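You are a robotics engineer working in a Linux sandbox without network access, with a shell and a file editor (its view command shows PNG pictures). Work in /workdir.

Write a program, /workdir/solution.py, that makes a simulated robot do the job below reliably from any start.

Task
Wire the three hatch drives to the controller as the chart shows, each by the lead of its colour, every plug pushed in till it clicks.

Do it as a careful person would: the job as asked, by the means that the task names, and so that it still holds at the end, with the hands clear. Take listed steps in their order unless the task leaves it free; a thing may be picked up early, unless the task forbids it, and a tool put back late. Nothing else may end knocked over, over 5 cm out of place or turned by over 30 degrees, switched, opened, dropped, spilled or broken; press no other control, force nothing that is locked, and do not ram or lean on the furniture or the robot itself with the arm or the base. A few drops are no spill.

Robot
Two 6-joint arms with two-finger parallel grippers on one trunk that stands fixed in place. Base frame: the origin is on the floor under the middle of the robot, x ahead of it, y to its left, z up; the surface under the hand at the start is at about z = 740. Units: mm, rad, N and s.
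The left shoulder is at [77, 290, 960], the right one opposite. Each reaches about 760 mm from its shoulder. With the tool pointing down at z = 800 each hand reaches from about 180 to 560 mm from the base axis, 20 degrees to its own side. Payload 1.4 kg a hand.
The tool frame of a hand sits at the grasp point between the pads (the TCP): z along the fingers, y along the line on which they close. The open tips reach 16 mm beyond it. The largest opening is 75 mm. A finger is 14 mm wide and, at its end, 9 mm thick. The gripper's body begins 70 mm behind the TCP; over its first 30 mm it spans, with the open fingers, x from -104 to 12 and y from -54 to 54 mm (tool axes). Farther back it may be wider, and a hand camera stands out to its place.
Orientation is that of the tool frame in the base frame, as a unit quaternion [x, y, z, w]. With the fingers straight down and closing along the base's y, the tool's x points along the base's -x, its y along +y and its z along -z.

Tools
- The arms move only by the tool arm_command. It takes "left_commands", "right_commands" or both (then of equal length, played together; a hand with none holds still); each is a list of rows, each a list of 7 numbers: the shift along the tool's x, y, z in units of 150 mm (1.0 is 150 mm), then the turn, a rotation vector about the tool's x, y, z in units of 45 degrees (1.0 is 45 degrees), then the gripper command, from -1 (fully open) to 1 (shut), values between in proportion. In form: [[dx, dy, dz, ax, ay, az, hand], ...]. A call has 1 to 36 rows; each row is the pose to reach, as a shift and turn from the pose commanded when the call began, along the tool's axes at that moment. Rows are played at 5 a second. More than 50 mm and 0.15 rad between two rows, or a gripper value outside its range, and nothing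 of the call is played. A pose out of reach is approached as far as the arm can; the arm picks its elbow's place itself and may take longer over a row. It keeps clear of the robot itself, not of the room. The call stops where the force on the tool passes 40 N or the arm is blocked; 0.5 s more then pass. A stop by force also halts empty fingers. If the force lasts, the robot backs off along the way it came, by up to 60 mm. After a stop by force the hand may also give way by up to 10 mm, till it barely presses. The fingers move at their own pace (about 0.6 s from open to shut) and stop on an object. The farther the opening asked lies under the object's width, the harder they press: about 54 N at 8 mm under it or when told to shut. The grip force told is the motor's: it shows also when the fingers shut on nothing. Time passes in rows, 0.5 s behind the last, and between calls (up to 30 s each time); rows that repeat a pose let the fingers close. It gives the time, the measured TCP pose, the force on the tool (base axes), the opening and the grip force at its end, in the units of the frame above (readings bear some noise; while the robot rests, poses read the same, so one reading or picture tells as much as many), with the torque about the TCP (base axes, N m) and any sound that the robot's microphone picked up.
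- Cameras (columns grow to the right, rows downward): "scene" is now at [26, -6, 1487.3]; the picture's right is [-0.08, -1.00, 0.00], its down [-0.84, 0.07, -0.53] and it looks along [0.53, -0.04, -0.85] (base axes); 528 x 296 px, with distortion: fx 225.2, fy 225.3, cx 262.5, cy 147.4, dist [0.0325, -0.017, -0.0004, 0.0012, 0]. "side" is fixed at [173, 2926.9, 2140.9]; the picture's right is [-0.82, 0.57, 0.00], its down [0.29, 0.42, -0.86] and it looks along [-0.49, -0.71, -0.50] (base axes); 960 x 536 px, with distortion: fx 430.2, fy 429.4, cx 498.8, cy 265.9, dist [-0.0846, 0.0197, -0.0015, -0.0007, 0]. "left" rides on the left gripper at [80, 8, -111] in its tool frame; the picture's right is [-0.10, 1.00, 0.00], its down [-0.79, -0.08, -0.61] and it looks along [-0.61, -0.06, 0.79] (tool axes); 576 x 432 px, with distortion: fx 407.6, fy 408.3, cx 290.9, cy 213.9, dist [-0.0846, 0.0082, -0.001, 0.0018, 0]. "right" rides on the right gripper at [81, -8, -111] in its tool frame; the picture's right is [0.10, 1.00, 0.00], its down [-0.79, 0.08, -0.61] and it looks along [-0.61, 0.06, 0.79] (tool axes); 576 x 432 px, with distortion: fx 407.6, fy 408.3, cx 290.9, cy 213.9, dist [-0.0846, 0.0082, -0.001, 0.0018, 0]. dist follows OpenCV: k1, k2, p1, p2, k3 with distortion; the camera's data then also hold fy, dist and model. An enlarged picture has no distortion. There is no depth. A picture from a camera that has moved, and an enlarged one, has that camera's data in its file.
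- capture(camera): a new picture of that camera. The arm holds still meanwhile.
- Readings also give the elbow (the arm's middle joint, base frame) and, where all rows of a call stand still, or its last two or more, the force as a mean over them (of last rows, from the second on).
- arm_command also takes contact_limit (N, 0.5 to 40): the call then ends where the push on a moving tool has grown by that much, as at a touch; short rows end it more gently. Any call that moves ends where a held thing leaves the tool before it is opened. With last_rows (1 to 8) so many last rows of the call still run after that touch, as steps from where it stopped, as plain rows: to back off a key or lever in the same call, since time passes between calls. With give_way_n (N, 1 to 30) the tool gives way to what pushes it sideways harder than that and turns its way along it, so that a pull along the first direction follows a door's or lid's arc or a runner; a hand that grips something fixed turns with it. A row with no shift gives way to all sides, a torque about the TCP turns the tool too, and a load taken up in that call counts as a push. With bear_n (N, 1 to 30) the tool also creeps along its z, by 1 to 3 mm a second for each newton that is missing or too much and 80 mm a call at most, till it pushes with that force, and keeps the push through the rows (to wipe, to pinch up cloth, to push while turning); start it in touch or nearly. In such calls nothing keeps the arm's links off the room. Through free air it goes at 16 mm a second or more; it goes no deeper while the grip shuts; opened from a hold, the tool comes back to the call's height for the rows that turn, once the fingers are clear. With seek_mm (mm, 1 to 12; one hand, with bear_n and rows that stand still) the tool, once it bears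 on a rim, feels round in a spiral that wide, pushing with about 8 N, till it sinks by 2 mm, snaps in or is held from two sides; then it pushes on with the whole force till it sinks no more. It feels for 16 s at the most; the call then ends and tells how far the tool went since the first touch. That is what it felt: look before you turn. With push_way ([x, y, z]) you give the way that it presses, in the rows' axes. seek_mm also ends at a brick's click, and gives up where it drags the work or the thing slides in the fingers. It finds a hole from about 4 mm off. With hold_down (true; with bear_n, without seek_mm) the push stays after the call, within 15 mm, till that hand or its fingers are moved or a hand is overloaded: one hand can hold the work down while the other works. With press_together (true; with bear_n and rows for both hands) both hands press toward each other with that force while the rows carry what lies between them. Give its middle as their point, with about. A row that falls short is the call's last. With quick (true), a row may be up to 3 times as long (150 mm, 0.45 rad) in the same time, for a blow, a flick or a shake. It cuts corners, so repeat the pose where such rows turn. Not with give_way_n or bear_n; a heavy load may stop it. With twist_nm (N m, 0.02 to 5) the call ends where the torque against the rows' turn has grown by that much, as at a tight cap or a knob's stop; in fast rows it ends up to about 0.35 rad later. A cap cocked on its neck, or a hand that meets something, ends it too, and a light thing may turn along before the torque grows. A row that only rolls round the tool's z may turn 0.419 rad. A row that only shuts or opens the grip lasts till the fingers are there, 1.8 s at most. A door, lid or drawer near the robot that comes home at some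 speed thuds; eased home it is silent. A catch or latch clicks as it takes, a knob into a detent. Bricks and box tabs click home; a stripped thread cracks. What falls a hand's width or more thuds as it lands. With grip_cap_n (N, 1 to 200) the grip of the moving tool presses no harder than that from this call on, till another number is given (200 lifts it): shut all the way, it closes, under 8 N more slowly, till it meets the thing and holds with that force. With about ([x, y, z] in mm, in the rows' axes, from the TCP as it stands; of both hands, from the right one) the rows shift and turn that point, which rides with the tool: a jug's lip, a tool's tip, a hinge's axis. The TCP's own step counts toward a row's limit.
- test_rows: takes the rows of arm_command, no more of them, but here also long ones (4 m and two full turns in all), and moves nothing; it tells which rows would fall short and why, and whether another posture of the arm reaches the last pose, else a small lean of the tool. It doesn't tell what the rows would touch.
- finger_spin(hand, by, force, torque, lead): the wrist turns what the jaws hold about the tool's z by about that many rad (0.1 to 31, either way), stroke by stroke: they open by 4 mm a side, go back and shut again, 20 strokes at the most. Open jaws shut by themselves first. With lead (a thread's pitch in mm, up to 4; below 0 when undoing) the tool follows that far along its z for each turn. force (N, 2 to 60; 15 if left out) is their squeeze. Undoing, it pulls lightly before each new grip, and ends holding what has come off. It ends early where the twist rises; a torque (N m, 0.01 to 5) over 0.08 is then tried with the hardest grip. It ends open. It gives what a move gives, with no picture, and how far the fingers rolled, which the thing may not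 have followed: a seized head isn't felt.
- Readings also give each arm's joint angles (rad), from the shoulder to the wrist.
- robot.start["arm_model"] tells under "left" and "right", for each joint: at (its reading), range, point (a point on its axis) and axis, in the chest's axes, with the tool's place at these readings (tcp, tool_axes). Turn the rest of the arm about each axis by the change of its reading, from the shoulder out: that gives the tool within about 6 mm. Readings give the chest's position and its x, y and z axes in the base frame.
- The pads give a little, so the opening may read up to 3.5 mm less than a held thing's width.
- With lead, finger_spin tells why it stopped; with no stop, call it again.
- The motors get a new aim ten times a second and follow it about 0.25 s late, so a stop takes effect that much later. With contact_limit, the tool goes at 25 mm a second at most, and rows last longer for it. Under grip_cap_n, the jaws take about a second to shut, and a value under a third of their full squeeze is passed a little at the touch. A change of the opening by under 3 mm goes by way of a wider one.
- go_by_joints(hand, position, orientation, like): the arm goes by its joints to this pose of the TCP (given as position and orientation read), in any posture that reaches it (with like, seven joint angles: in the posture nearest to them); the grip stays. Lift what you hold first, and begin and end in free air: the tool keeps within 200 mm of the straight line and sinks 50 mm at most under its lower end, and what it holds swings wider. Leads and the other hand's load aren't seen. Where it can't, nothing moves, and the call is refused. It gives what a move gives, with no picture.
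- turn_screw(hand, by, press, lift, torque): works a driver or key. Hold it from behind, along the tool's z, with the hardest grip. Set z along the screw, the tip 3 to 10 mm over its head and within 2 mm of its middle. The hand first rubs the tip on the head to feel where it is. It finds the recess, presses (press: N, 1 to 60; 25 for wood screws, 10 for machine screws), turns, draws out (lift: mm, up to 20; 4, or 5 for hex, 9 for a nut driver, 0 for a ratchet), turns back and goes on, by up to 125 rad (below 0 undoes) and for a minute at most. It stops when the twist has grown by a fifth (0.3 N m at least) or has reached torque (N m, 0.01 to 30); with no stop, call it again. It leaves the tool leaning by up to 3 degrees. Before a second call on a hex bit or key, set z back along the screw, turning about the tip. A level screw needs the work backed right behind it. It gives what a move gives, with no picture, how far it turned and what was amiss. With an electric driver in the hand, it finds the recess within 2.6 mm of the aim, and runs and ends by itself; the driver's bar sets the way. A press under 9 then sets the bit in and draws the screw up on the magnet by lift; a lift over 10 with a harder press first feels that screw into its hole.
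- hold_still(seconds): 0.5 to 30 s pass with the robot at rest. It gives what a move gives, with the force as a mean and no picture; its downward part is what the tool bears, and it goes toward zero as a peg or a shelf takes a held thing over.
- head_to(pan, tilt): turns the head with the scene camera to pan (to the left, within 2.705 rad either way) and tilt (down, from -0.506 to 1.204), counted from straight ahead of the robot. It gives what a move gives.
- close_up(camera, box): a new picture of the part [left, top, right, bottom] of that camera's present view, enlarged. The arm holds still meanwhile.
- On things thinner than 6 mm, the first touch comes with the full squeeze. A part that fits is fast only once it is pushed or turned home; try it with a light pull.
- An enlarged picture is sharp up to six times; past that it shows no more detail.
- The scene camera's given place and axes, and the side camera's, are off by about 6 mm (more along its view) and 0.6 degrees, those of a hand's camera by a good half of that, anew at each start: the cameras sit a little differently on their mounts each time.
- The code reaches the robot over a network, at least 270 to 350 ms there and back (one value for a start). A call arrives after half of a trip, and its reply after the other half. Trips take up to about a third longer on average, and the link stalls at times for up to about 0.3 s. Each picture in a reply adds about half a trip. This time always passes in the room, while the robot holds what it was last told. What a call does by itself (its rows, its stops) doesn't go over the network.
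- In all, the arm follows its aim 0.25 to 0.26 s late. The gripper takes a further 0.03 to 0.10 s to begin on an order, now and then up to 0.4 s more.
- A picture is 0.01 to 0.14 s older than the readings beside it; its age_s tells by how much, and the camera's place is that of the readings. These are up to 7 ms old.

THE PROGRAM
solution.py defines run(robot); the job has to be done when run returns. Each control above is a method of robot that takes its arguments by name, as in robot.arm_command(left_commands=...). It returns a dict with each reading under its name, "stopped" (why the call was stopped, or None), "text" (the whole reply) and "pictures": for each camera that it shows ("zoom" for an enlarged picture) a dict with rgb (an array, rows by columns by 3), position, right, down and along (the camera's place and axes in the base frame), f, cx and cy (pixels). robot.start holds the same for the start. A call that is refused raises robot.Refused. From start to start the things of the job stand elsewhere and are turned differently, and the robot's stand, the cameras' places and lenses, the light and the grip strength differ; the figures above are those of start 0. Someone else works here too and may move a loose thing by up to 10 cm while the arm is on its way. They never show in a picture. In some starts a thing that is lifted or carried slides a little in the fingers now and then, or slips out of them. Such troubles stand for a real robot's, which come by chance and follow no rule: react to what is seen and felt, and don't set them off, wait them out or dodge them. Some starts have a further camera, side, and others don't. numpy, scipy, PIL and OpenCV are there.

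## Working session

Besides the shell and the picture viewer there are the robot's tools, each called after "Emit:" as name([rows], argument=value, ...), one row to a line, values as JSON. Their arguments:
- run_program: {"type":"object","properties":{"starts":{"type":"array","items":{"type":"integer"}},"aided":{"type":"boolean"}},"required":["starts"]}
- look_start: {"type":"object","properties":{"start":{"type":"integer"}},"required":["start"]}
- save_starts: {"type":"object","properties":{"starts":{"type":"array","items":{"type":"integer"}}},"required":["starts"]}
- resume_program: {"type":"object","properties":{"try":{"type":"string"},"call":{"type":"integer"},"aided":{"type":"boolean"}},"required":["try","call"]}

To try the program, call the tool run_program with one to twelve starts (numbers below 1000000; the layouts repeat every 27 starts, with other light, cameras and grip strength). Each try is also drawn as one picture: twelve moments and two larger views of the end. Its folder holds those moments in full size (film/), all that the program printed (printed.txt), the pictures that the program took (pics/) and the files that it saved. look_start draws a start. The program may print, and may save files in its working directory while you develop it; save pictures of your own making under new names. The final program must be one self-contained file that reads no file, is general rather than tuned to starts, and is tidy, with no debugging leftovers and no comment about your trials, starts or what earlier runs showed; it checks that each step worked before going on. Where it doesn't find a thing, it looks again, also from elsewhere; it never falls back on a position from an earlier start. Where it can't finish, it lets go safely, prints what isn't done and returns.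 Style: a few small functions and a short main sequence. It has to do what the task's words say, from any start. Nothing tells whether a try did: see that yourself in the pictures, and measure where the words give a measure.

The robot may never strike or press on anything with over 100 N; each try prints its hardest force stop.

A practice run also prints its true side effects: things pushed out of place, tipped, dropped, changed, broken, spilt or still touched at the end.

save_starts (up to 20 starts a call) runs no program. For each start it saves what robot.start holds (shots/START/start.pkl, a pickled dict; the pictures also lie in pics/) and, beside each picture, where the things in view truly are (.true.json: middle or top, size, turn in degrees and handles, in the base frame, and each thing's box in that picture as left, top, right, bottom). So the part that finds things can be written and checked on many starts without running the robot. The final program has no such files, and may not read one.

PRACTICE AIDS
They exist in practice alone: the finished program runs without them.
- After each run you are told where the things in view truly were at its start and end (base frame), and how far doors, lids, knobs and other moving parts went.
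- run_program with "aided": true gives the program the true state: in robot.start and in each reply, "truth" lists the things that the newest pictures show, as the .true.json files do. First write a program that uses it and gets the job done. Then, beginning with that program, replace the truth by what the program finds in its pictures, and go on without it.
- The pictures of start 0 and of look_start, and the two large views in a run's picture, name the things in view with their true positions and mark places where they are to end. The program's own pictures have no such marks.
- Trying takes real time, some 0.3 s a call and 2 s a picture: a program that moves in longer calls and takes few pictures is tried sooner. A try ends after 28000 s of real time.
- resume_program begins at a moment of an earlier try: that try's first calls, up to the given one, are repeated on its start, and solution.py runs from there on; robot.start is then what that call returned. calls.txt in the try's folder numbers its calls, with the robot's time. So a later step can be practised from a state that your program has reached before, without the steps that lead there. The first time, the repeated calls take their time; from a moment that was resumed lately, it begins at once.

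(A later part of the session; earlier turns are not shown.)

View /workdir/tmp/end0.png

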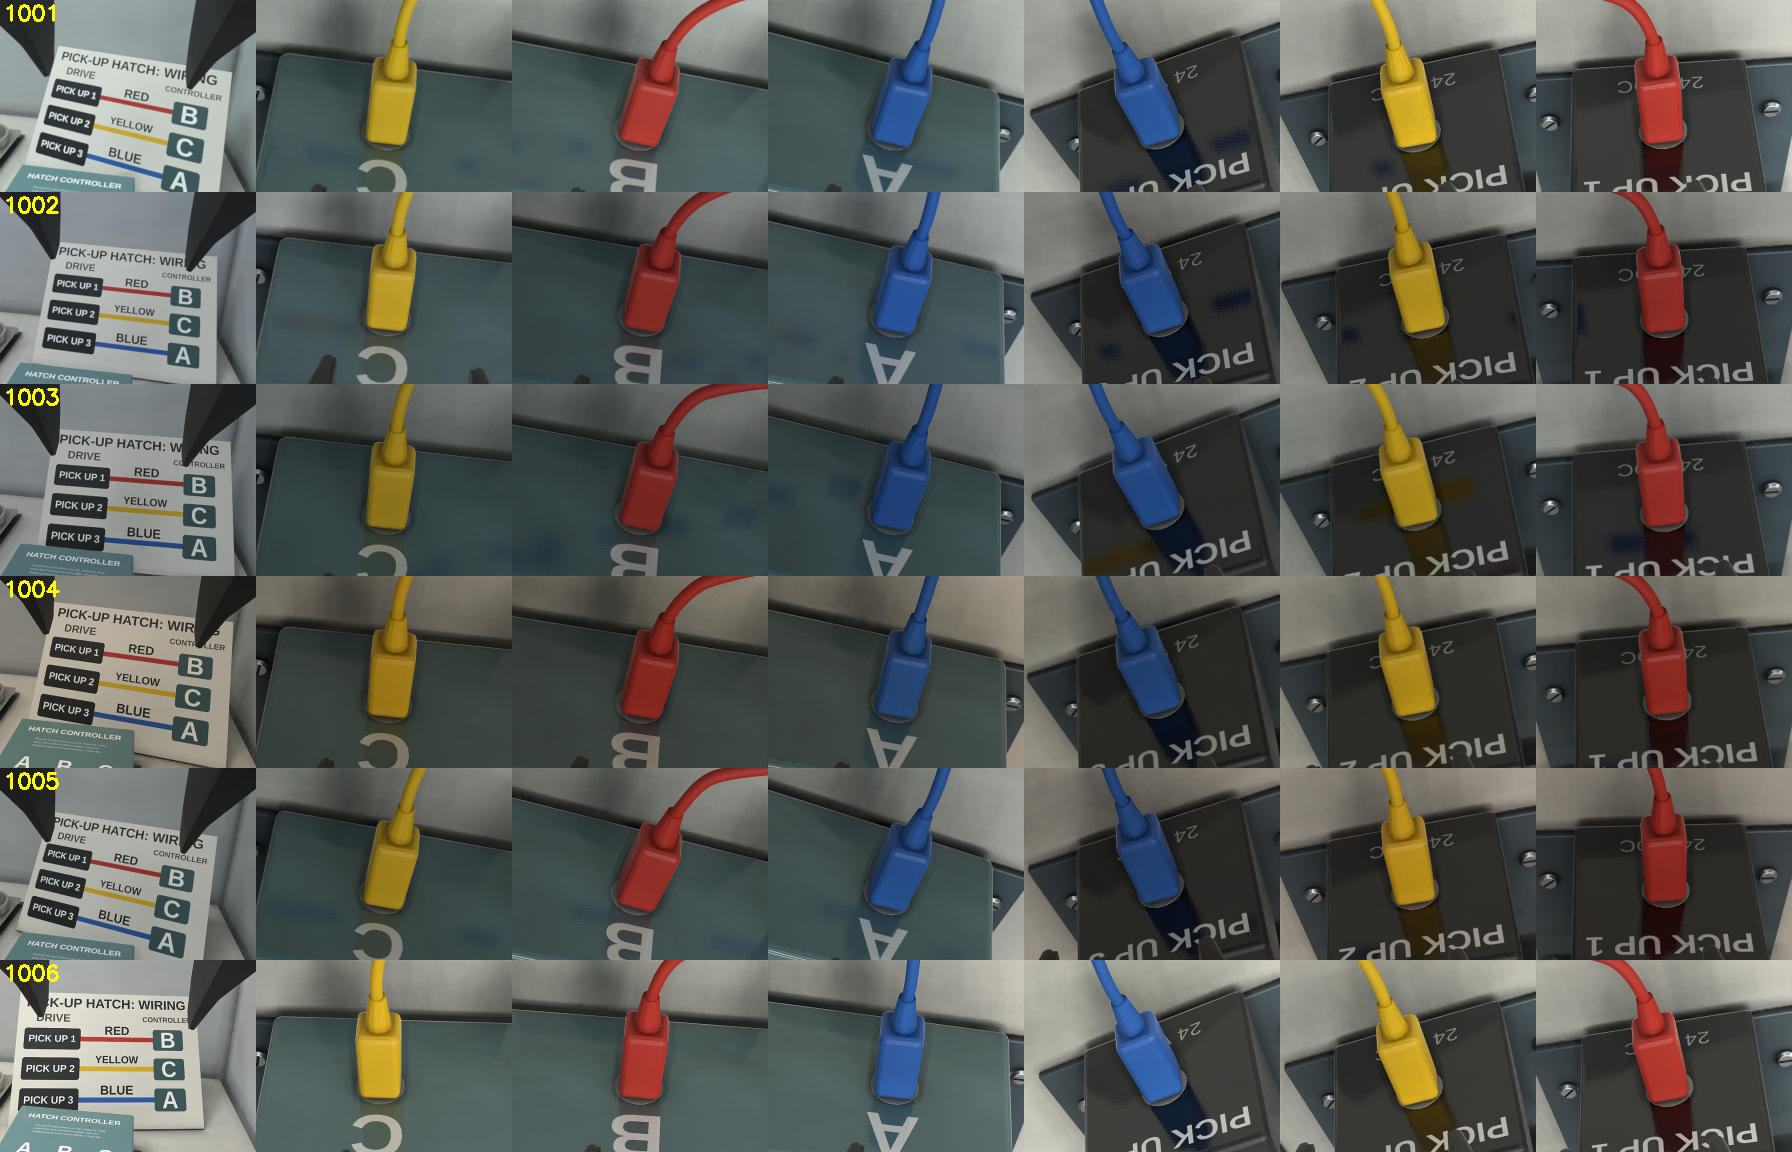

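View /workdir/tmp/end1.png

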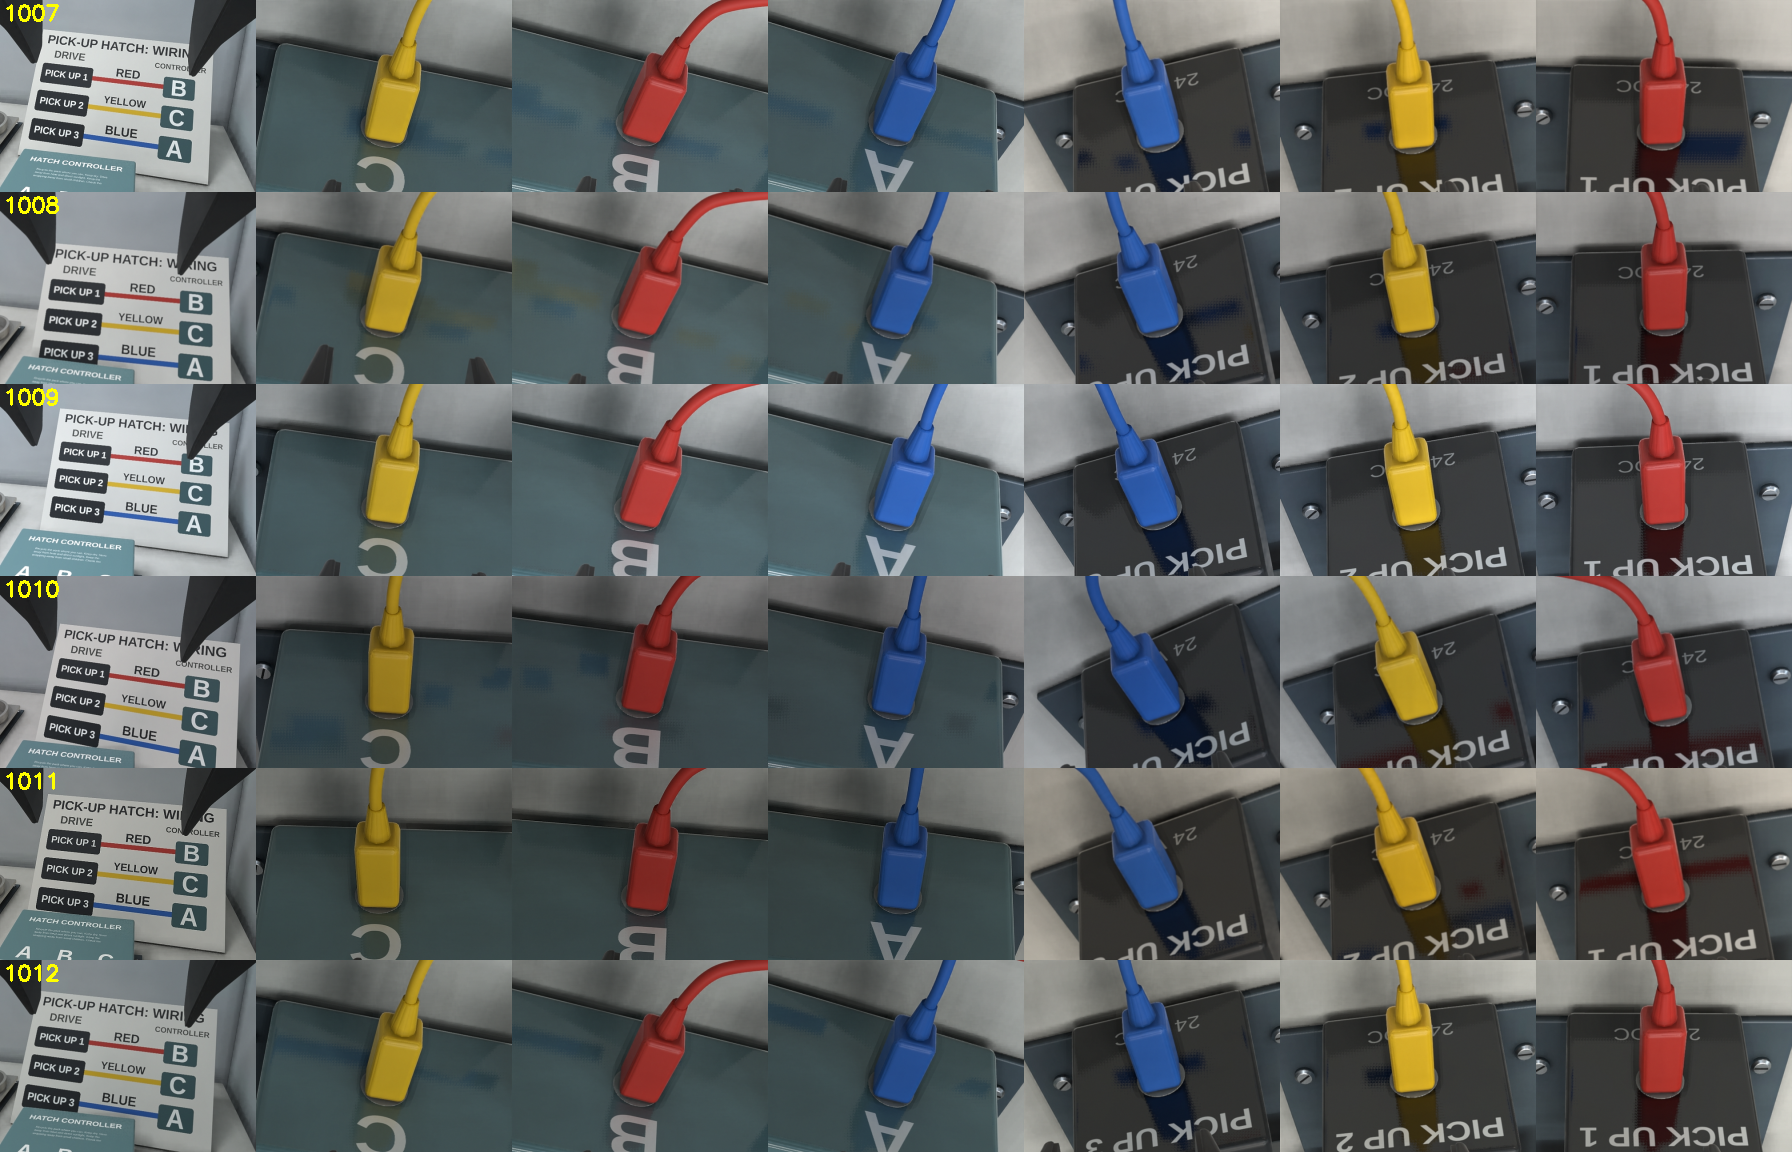

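Emit:
run_program(starts=[1013,1014,1015,1016,1017,1018,1019,1020,1021,1022,1023,1024])

```text
start 1013: the program ran to its end; ended at 796 s after 329 calls; force stops 1, the hardest at 40 N; side effects: none; picture: runs/044_start1013/film.png
truly, at the start (base frame, mm): red lead middle [349.0, -32.0, 744.0]; red plug middle [419.0, 256.0, 747.0], turned 26.0 degrees; red plug middle [306.0, -325.0, 747.0], turned -119.0 degrees; yellow lead middle [360.0, 60.0, 743.0]; yellow plug middle [363.0, 357.0, 747.0], turned 24.0 degrees; yellow plug middle [362.0, -242.0, 747.0], turned 102.0 degrees; blue lead middle [465.0, 110.0, 743.0]; blue plug middle [447.0, 413.0, 747.0], turned -59.0 degrees; blue plug middle [477.0, -194.0, 747.0], turned -121.0 degrees
truly, at the end (base frame, mm): red lead middle [436.0, 108.0, 772.0]; red plug middle [483.0, 380.0, 782.0], turned -81.0 degrees; red plug middle [484.0, -164.0, 782.0], turned -101.0 degrees; yellow lead middle [388.0, 5.0, 754.0]; yellow plug middle [483.0, 235.0, 782.0], turned -131.0 degrees; yellow plug middle [484.0, -229.0, 782.0], turned -137.0 degrees; blue lead middle [351.0, 27.0, 769.0]; blue plug middle [484.0, 91.0, 782.0], turned -82.0 degrees; blue plug middle [484.0, -100.0, 782.0], turned -89.0 degrees
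blue plug for controller A: the fingers missed the lead
blue plug for controller A: the fingers missed the lead
blue plug for controller A: the lead was not where it had been seen
red plug for drive 1: the plug needs a new grip
All six plugs clicked home.

start 1014: the program ran to its end; ended at 718 s after 298 calls; force stops 0; side effects: none; picture: runs/044_start1014/film.png
truly, at the start (base frame, mm): red lead middle [434.0, -48.0, 744.0]; red plug middle [468.0, 253.0, 747.0], turned -82.0 degrees; red plug middle [363.0, -341.0, 747.0], turned -145.0 degrees; yellow lead middle [332.0, -111.0, 743.0]; yellow plug middle [406.0, 182.0, 747.0], turned -119.0 degrees; blue lead middle [382.0, -74.0, 743.0]; blue plug middle [329.0, 222.0, 747.0], turned -69.0 degrees; blue plug middle [416.0, -373.0, 747.0], turned -75.0 degrees
truly, at the end (base frame, mm): red lead middle [430.0, 58.0, 780.0]; red plug middle [483.0, 329.0, 782.0], turned -95.0 degrees; yellow lead middle [387.0, -48.0, 756.0]; yellow plug middle [483.0, 185.0, 782.0], turned 178.0 degrees; yellow plug middle [483.0, -280.0, 782.0], turned 5.0 degrees; blue lead middle [396.0, -64.0, 755.0]; blue plug middle [484.0, 40.0, 782.0], turned -154.0 degrees; blue plug middle [484.0, -150.0, 782.0], turned -14.0 degrees
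blue plug for controller A: the plug needs a new grip
red plug for drive 1: the fingers did not get down
All six plugs clicked home.

start 1015: the program ran to its end; ended at 605 s after 254 calls; force stops 0; side effects: none; picture: runs/044_start1015/film.png
truly, at the start (base frame, mm): red lead middle [430.0, -82.0, 744.0]; red plug middle [380.0, 215.0, 747.0], turned -59.0 degrees; red plug middle [469.0, -382.0, 747.0], turned -102.0 degrees; yellow lead middle [364.0, -52.0, 744.0]; yellow plug middle [309.0, 243.0, 747.0], turned -53.0 degrees; yellow plug middle [405.0, -350.0, 747.0], turned 178.0 degrees; blue lead middle [391.0, 18.0, 743.0]; blue plug middle [438.0, 316.0, 747.0], turned -109.0 degrees; blue plug middle [323.0, -278.0, 747.0], turned -140.0 degrees
truly, at the end (base frame, mm): red lead middle [432.0, 58.0, 772.0]; red plug middle [483.0, 329.0, 782.0], turned -84.0 degrees; red plug middle [484.0, -214.0, 782.0], turned -98.0 degrees; yellow lead middle [388.0, -50.0, 757.0]; yellow plug middle [484.0, 185.0, 782.0], turned -162.0 degrees; yellow plug middle [484.0, -280.0, 782.0], turned -72.0 degrees; blue lead middle [405.0, -4.0, 753.0]; blue plug middle [484.0, -150.0, 782.0], turned 91.0 degrees
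All six plugs clicked home.

start 1016: the program ran to its end; ended at 842 s after 359 calls; force stops 0; side effects: none; picture: runs/044_start1016/film.png
truly, at the start (base frame, mm): red lead middle [413.0, -183.0, 743.0]; red plug middle [363.0, 115.0, 747.0], turned -83.0 degrees; red plug middle [450.0, -485.0, 747.0], turned -137.0 degrees; yellow lead middle [289.0, -36.0, 743.0]; yellow plug middle [297.0, 268.0, 747.0], turned -47.0 degrees; yellow plug middle [286.0, -340.0, 747.0], turned 128.0 degrees; blue lead middle [376.0, -132.0, 744.0]; blue plug middle [409.0, 163.0, 747.0], turned 98.0 degrees; blue plug middle [324.0, -428.0, 747.0], turned -131.0 degrees
truly, at the end (base frame, mm): red lead middle [430.0, -43.0, 774.0]; red plug middle [484.0, 229.0, 782.0], turned -87.0 degrees; red plug middle [484.0, -314.0, 782.0], turned -97.0 degrees; yellow lead middle [411.0, -140.0, 763.0]; yellow plug middle [484.0, 85.0, 782.0], turned 120.0 degrees; yellow plug middle [483.0, -379.0, 782.0], turned -60.0 degrees; blue lead middle [328.0, -149.0, 756.0]; blue plug middle [484.0, -60.0, 782.0], turned 41.0 degrees; blue plug middle [484.0, -250.0, 782.0], turned -122.0 degrees
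blue plug for controller A: the plug did not click
All six plugs clicked home.

start 1017: the program ran to its end; ended at 548 s after 232 calls; force stops 0; side effects: none; picture: runs/044_start1017/film.png
truly, at the start (base frame, mm): red lead middle [386.0, 27.0, 744.0]; red plug middle [419.0, 327.0, 747.0], turned 7.0 degrees; red plug middle [378.0, -272.0, 747.0], turned -120.0 degrees; yellow lead middle [357.0, -122.0, 743.0]; yellow plug middle [327.0, 180.0, 747.0], turned 151.0 degrees; yellow plug middle [395.0, -424.0, 747.0], turned -101.0 degrees; blue lead middle [364.0, -47.0, 744.0]; blue plug middle [356.0, 250.0, 747.0], turned 109.0 degrees; blue plug middle [424.0, -341.0, 747.0], turned 53.0 degrees
truly, at the end (base frame, mm): red lead middle [478.0, 7.0, 775.0]; red plug middle [534.0, 279.0, 782.0], turned -66.0 degrees; red plug middle [533.0, -263.0, 782.0], turned -92.0 degrees; yellow lead middle [461.0, -90.0, 763.0]; yellow plug middle [534.0, -330.0, 782.0], turned -71.0 degrees; blue lead middle [383.0, -83.0, 754.0]; blue plug middle [534.0, -10.0, 782.0], turned 80.0 degrees
All six plugs clicked home.

start 1018: the program ran to its end; ended at 635 s after 271 calls; force stops 0; side effects: none; picture: runs/044_start1018/film.png
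truly, at the start (base frame, mm): red lead middle [344.0, 28.0, 744.0]; red plug middle [356.0, 320.0, 747.0], turned -165.0 degrees; red plug middle [366.0, -265.0, 747.0], turned -114.0 degrees; yellow lead middle [245.0, 161.0, 743.0]; blue lead middle [335.0, 144.0, 743.0]; blue plug middle [289.0, 441.0, 747.0], turned -71.0 degrees; blue plug middle [381.0, -153.0, 747.0], turned -71.0 degrees; wiring chart middle [724.0, -213.0, 873.0], turned -98.0 degrees
truly, at the end (base frame, mm): red lead middle [374.0, 157.0, 772.0]; red plug middle [433.0, 429.0, 782.0], turned -85.0 degrees; red plug middle [434.0, -113.0, 782.0], turned 106.0 degrees; yellow lead middle [355.0, 48.0, 761.0]; yellow plug middle [433.0, 285.0, 782.0], turned 158.0 degrees; yellow plug middle [434.0, -180.0, 782.0], turned -88.0 degrees; blue lead middle [371.0, 122.0, 757.0]; blue plug middle [434.0, -50.0, 782.0], turned 91.0 degrees
All six plugs clicked home.

start 1019: the program ran to its end; ended at 644 s after 275 calls; force stops 0; side effects: none; picture: runs/044_start1019/film.png
truly, at the start (base frame, mm): red lead middle [366.0, -160.0, 744.0]; red plug middle [392.0, 129.0, 747.0], turned -11.0 degrees; red plug middle [440.0, -447.0, 747.0], turned 180.0 degrees; yellow lead middle [396.0, -162.0, 743.0]; yellow plug middle [437.0, 137.0, 747.0], turned -131.0 degrees; yellow plug middle [359.0, -462.0, 747.0], turned -87.0 degrees; blue lead middle [476.0, -59.0, 743.0]; blue plug middle [468.0, 244.0, 747.0], turned -60.0 degrees; blue plug middle [479.0, -363.0, 747.0], turned -122.0 degrees
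truly, at the end (base frame, mm): red lead middle [482.0, -43.0, 781.0]; red plug middle [533.0, 229.0, 782.0], turned -109.0 degrees; red plug middle [534.0, -314.0, 782.0], turned -93.0 degrees; yellow lead middle [438.0, -147.0, 754.0]; yellow plug middle [533.0, 85.0, 782.0], turned 127.0 degrees; blue lead middle [387.0, -128.0, 754.0]; blue plug middle [534.0, -60.0, 782.0], turned 78.0 degrees; blue plug middle [534.0, -250.0, 782.0], turned -92.0 degrees
blue plug for controller A: the plug lies badly
All six plugs clicked home.

start 1020: the program ran to its end; ended at 609 s after 265 calls; force stops 0; side effects: none; picture: runs/044_start1020/film.png
truly, at the start (base frame, mm): red lead middle [361.0, 65.0, 743.0]; red plug middle [379.0, -239.0, 749.0], turned 8.0 degrees; yellow lead middle [296.0, -88.0, 743.0]; yellow plug middle [274.0, 215.0, 747.0], turned -42.0 degrees; yellow plug middle [324.0, -390.0, 747.0], turned 133.0 degrees; blue lead middle [348.0, -108.0, 743.0]; blue plug middle [315.0, 193.0, 747.0], turned -68.0 degrees; blue plug middle [376.0, -410.0, 747.0], turned -175.0 degrees
truly, at the end (base frame, mm): red lead middle [429.0, 58.0, 773.0]; red plug middle [484.0, 329.0, 782.0], turned -87.0 degrees; yellow lead middle [410.0, -45.0, 764.0]; yellow plug middle [483.0, -280.0, 782.0], turned -5.0 degrees; blue lead middle [328.0, -57.0, 755.0]; blue plug middle [483.0, -150.0, 782.0], turned 50.0 degrees
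blue plug for drive 3: the plug needs a new grip
All six plugs clicked home.

start 1021: the program ran to its end; ended at 596 s after 241 calls; force stops 0; side effects: none; picture: runs/044_start1021/film.png
truly, at the start (base frame, mm): red lead middle [463.0, -174.0, 744.0]; red plug middle [417.0, 123.0, 747.0], turned 41.0 degrees; red plug middle [497.0, -473.0, 747.0], turned -147.0 degrees; yellow lead middle [372.0, -177.0, 743.0]; yellow plug middle [365.0, 126.0, 747.0], turned -44.0 degrees; yellow plug middle [385.0, -481.0, 747.0], turned 131.0 degrees; blue lead middle [477.0, -82.0, 743.0]; blue plug middle [466.0, 219.0, 747.0], turned -94.0 degrees; blue plug middle [466.0, -377.0, 748.0], turned -104.0 degrees
truly, at the end (base frame, mm): red lead middle [476.0, -42.0, 771.0]; red plug middle [534.0, 229.0, 782.0], turned -87.0 degrees; red plug middle [533.0, -314.0, 782.0], turned -110.0 degrees; yellow lead middle [458.0, -142.0, 761.0]; yellow plug middle [533.0, 85.0, 782.0], turned 170.0 degrees; yellow plug middle [533.0, -380.0, 782.0], turned -28.0 degrees; blue lead middle [468.0, -143.0, 762.0]; blue plug middle [534.0, -60.0, 782.0], turned 90.0 degrees; blue plug middle [533.0, -250.0, 782.0], turned 79.0 degrees
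All six plugs clicked home.

start 1022: the program ran to its end; ended at 608 s after 256 calls; force stops 0; side effects: none; picture: runs/044_start1022/film.png
truly, at the start (base frame, mm): red lead middle [413.0, 32.0, 743.0]; red plug middle [407.0, 336.0, 747.0], turned 119.0 degrees; red plug middle [413.0, -272.0, 747.0], turned -167.0 degrees; yellow lead middle [326.0, -39.0, 744.0]; yellow plug middle [331.0, 259.0, 747.0], turned -74.0 degrees; yellow plug middle [339.0, -340.0, 747.0], turned -179.0 degrees; blue lead middle [351.0, -25.0, 743.0]; blue plug middle [420.0, 268.0, 747.0], turned -91.0 degrees; blue plug middle [278.0, -319.0, 747.0], turned -147.0 degrees; wiring chart middle [713.0, -306.0, 873.0], turned -82.0 degrees
truly, at the end (base frame, mm): red lead middle [385.0, 7.0, 770.0]; red plug middle [433.0, 279.0, 782.0], turned -89.0 degrees; red plug middle [433.0, -264.0, 782.0], turned 103.0 degrees; yellow lead middle [338.0, -97.0, 754.0]; yellow plug middle [434.0, 135.0, 782.0], turned 152.0 degrees; yellow plug middle [434.0, -330.0, 782.0], turned -95.0 degrees; blue lead middle [281.0, -98.0, 754.0]; blue plug middle [434.0, -10.0, 782.0], turned 84.0 degrees; blue plug middle [434.0, -200.0, 782.0], turned 142.0 degrees
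All six plugs clicked home.

start 1023: the program ran to its end; ended at 637 s after 266 calls; force stops 1, the hardest at 40 N; side effects: none; picture: runs/044_start1023/film.png
truly, at the start (base frame, mm): red lead middle [348.0, -26.0, 743.0]; red plug middle [412.0, 271.0, 747.0], turned 96.0 degrees; red plug middle [278.0, -322.0, 747.0], turned 111.0 degrees; yellow lead middle [281.0, 73.0, 743.0]; yellow plug middle [336.0, 372.0, 747.0], turned -56.0 degrees; yellow plug middle [232.0, -227.0, 747.0], turned 119.0 degrees; blue lead middle [347.0, -11.0, 744.0]; blue plug middle [359.0, 291.0, 747.0], turned -123.0 degrees; blue plug middle [333.0, -313.0, 747.0], turned -1.0 degrees
truly, at the end (base frame, mm): red lead middle [381.0, 58.0, 777.0]; red plug middle [434.0, 329.0, 782.0], turned -89.0 degrees; red plug middle [433.0, -214.0, 782.0], turned 127.0 degrees; yellow lead middle [337.0, -47.0, 754.0]; yellow plug middle [433.0, 185.0, 782.0], turned -164.0 degrees; yellow plug middle [434.0, -280.0, 782.0], turned -23.0 degrees; blue lead middle [278.0, -60.0, 756.0]; blue plug middle [434.0, 40.0, 782.0], turned -16.0 degrees; blue plug middle [434.0, -150.0, 782.0], turned 62.0 degrees; wiring chart middle [697.0, -275.0, 873.0], turned -88.0 degrees
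All six plugs clicked home.

start 1024: the program ran to its end; ended at 639 s after 258 calls; force stops 0; side effects: none; picture: runs/044_start1024/film.png
truly, at the start (base frame, mm): red lead middle [410.0, -113.0, 744.0]; red plug middle [382.0, 187.0, 747.0], turned -56.0 degrees; red plug middle [420.0, -411.0, 747.0], turned 107.0 degrees; yellow lead middle [437.0, -172.0, 744.0]; yellow plug middle [498.0, 125.0, 747.0], turned -116.0 degrees; yellow plug middle [378.0, -470.0, 747.0], turned 75.0 degrees; blue lead middle [486.0, -27.0, 743.0]; blue plug middle [444.0, 274.0, 747.0], turned 46.0 degrees; blue plug middle [524.0, -327.0, 747.0], turned 68.0 degrees
truly, at the end (base frame, mm): red lead middle [478.0, -43.0, 779.0]; red plug middle [534.0, 229.0, 782.0], turned -86.0 degrees; red plug middle [534.0, -314.0, 782.0], turned -94.0 degrees; yellow lead middle [437.0, -152.0, 755.0]; yellow plug middle [533.0, 85.0, 782.0], turned -18.0 degrees; yellow plug middle [533.0, -380.0, 783.0], turned 5.0 degrees; blue lead middle [461.0, -75.0, 758.0]; blue plug middle [533.0, -59.0, 782.0], turned -156.0 degrees; blue plug middle [533.0, -250.0, 782.0], turned 90.0 degrees
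blue plug for controller A: the fingers missed the lead
yellow plug for controller C: the plug needs a new grip
All six plugs clicked home.
```

```bash
cd /workdir && cmp solution.py dev/final_043.py && echo same && cat tmp/endz.py && python3 tmp/endz.py 044 && ls tmp/end*.png
```

```text
same
import sys,glob,cv2,numpy as np,re
run=sys.argv[1]; rows=[]
for d in sorted(glob.glob(f'runs/{run}_start*'),key=lambda d:int(d.split('start')[1])):
    z=sorted(glob.glob(d+'/pics/*zoom*.png')+glob.glob(d+'/pics/*zoom*.jpg'))
    ims=[cv2.imread(z[0])]+[cv2.imread(f) for f in z[-6:]]
    ims=[cv2.resize(i,(256,192),interpolation=cv2.INTER_AREA) for i in ims]
    ims[0]=np.ascontiguousarray(ims[0][::-1,::-1]); cv2.putText(ims[0],d.split('start')[1],(3,20),0,.7,(0,255,255),2)
    rows.append(np.hstack(ims))
for k in range(0,len(rows),6): cv2.imwrite(f'tmp/end{k//6}.png',np.vstack(rows[k:k+6]))
tmp/end0.png
tmp/end1.png
```

View /workdir/tmp/end0.png

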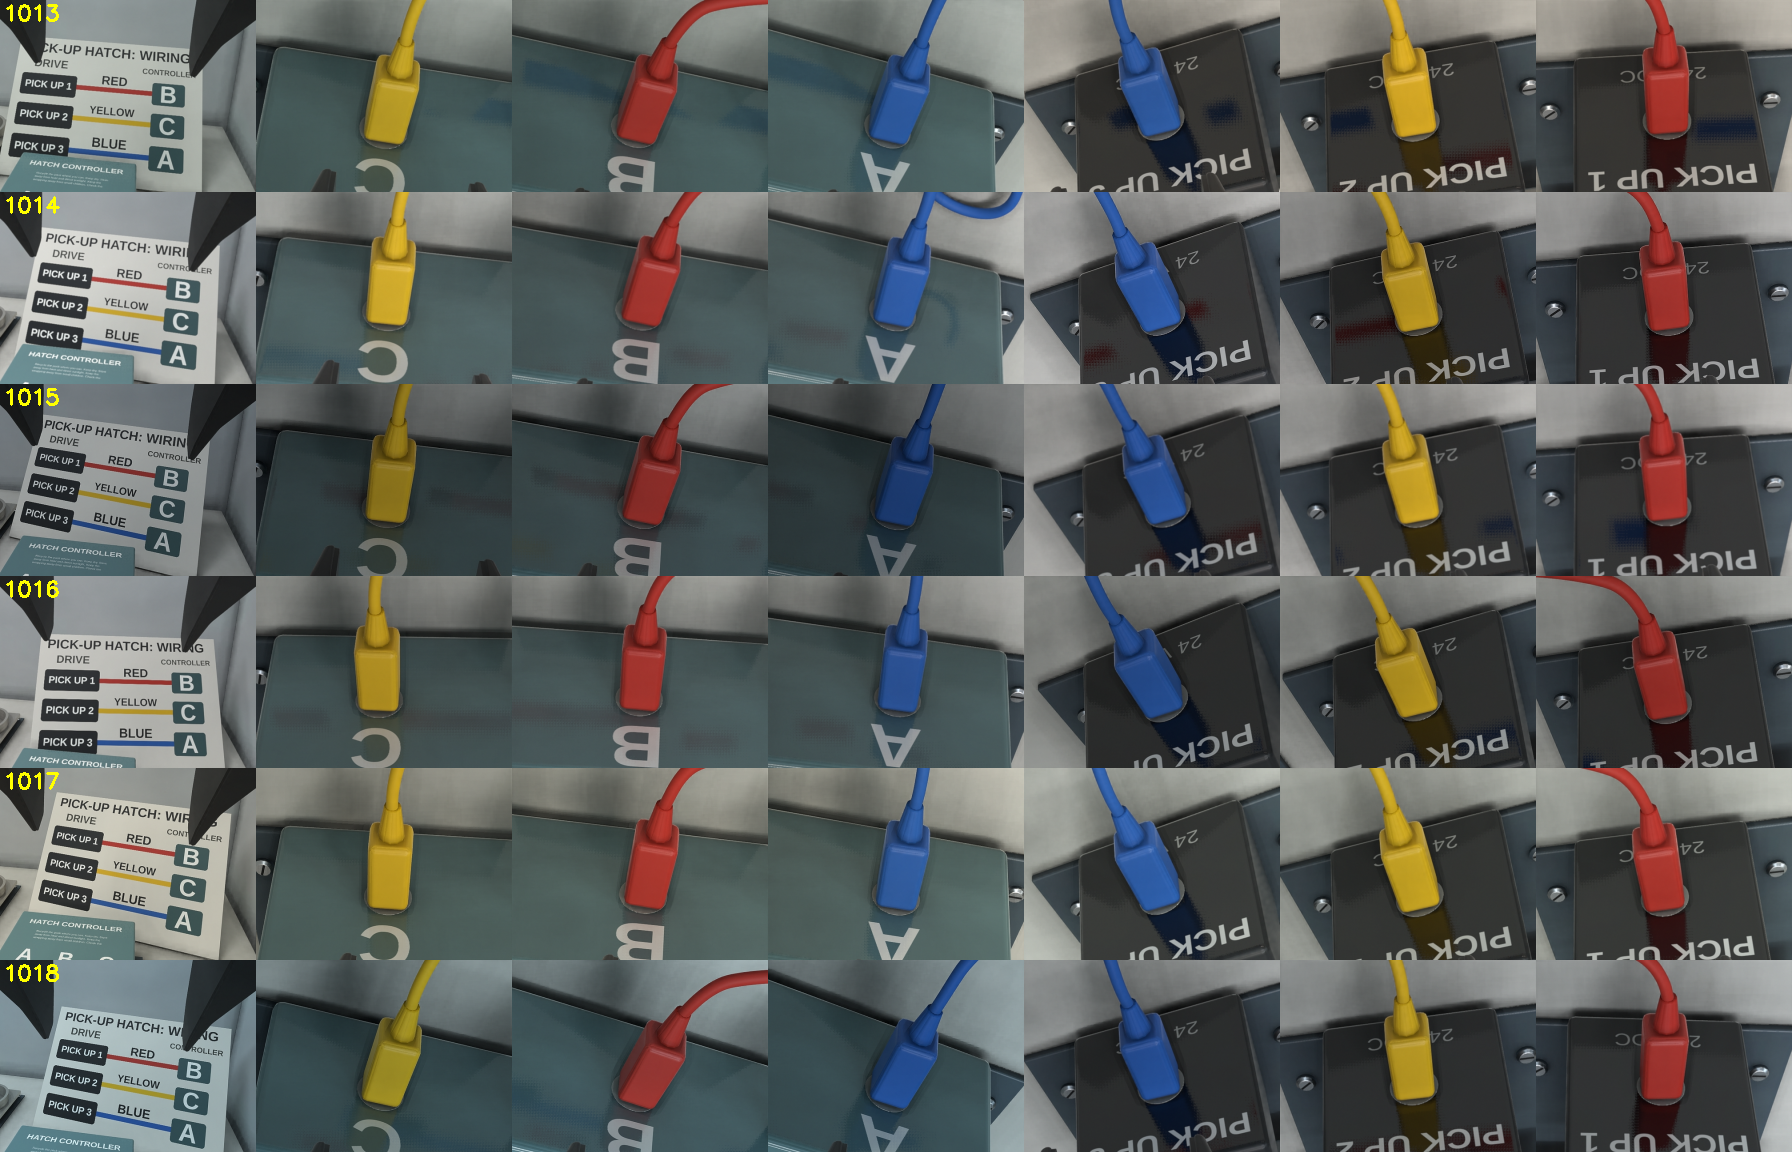

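View /workdir/tmp/end1.png

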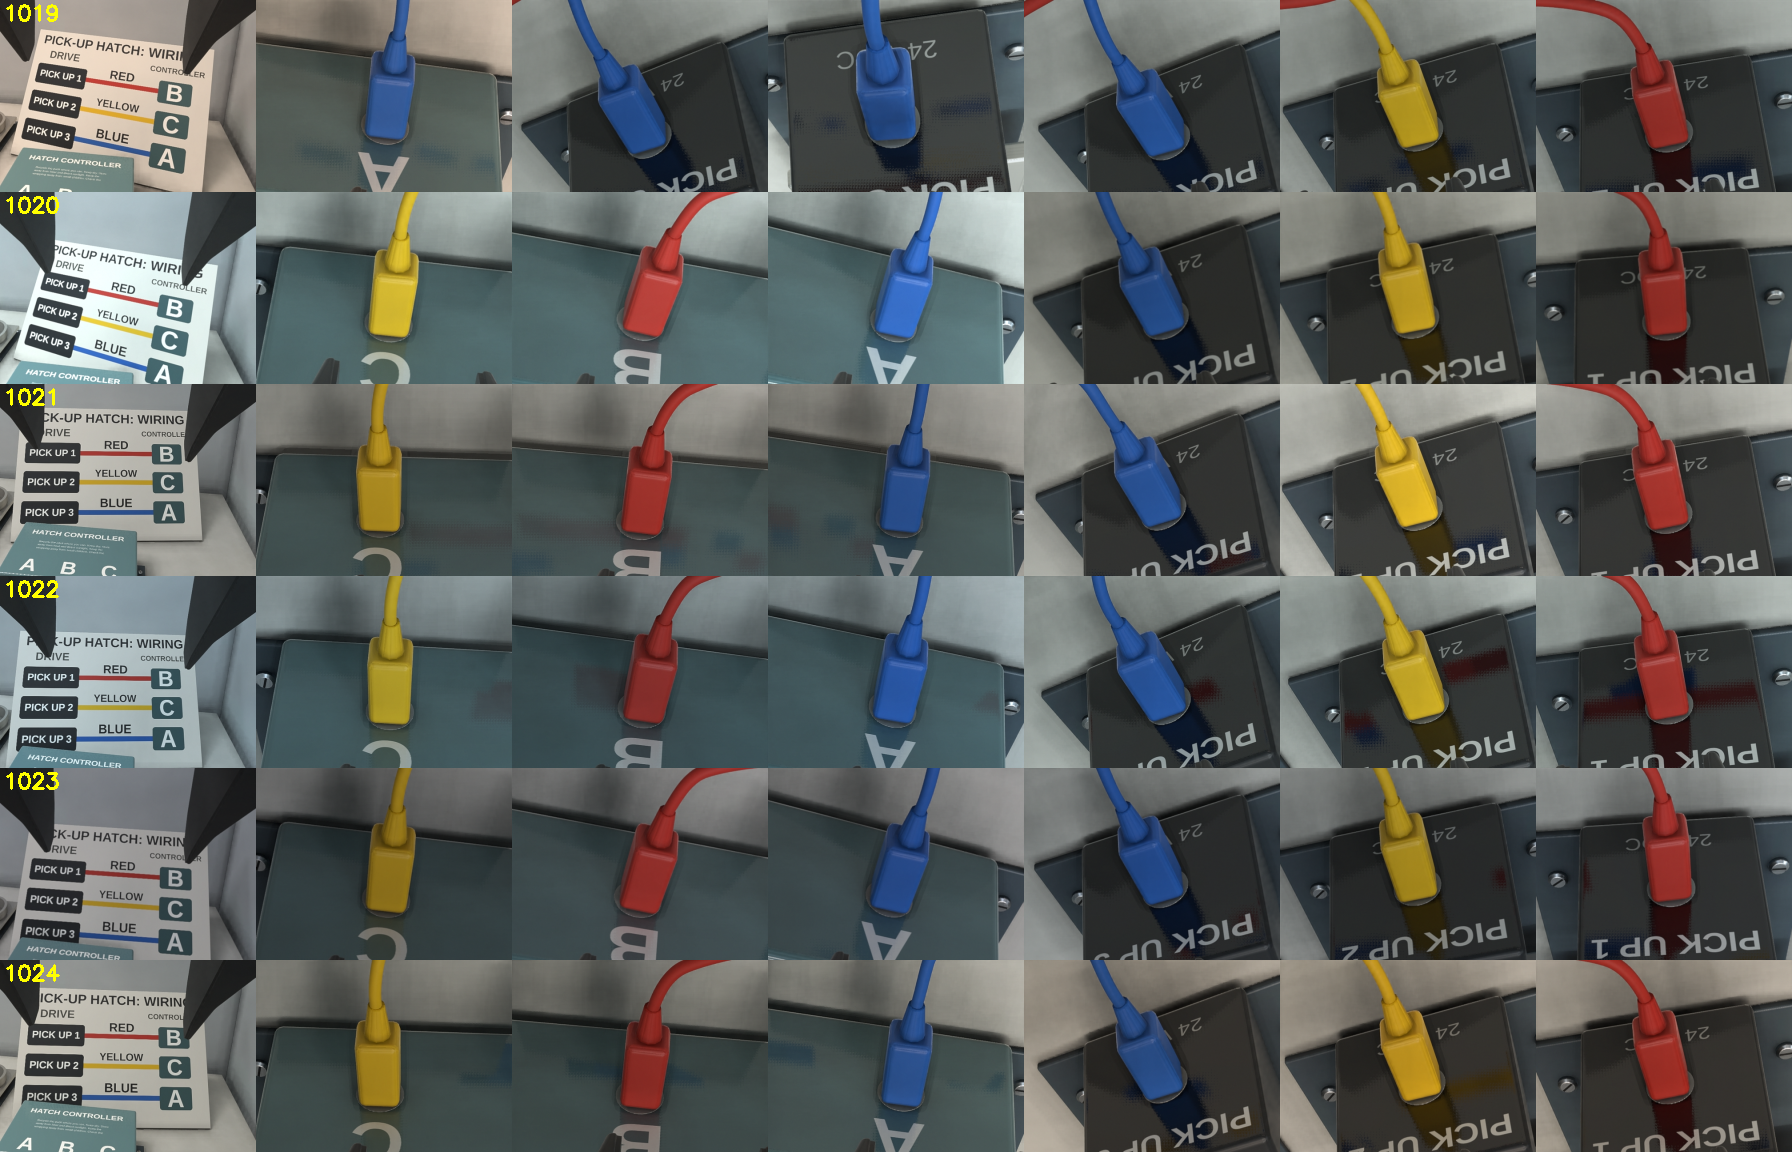

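```bash
cd /workdir && d=$(ls -d runs/044_start1019*) && cat $d/printed.txt && ls $d && python3 - <<'E'
import glob,cv2,numpy as np
d=glob.glob('/workdir/runs/044_start1019*')[0]
z=sorted(glob.glob(d+'/pics/*zoom*.png')+glob.glob(d+'/pics/*zoom*.jpg'))[-8:]
print(z)
ims=[cv2.resize(cv2.imread(f),(432,324),interpolation=cv2.INTER_AREA) for f in z]
cv2.imwrite('/workdir/tmp/s1019.png',np.vstack([np.hstack(ims[:4]),np.hstack(ims[4:])]))
E
tail -n 45 $d/calls.txt | cut -c1-220
```

```text
blue plug for controller A: the plug lies badly
All six plugs clicked home.
calls.txt
film
film.png
pics
printed.txt
solution.py
['/workdir/runs/044_start1019/pics/292_zoom.png', '/workdir/runs/044_start1019/pics/294_zoom.png', '/workdir/runs/044_start1019/pics/297_zoom.png', '/workdir/runs/044_start1019/pics/300_zoom.png', '/workdir/runs/044_start1019/pics/303_zoom.png', '/workdir/runs/044_start1019/pics/314_zoom.png', '/workdir/runs/044_start1019/pics/316_zoom.png', '/workdir/runs/044_start1019/pics/318_zoom.png']
231 545.2 s arm_command
232 546.4 s arm_command
233 548.8 s arm_command
234 557.0 s arm_command
235 557.3 s close_up
236 557.9 s close_up
237 561.0 s arm_command
238 562.9 s arm_command
239 564.7 s arm_command
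240 565.1 s close_up
241 565.8 s close_up
242 567.9 s arm_command
243 569.8 s arm_command
244 572.7 s arm_command
245 575.7 s arm_command
246 577.0 s arm_command
247 578.9 s arm_command
248 584.3 s arm_command
249 587.8 s arm_command
250 588.1 s close_up
251 590.3 s arm_command
252 590.7 s close_up
253 593.0 s arm_command
254 593.3 s close_up
255 597.8 s arm_command
256 605.5 s arm_command
257 605.8 s close_up
258 610.0 s arm_command
259 611.5 s arm_command
260 611.8 s close_up
261 614.2 s arm_command
262 616.0 s arm_command
263 617.9 s arm_command
264 619.2 s arm_command
265 621.6 s arm_command
266 623.3 s arm_command
267 624.5 s arm_command
268 626.4 s arm_command
269 630.5 s arm_command
270 630.9 s close_up
271 635.6 s arm_command
272 635.9 s close_up
273 639.4 s arm_command
274 639.7 s close_up
275 644.2 s arm_command
```

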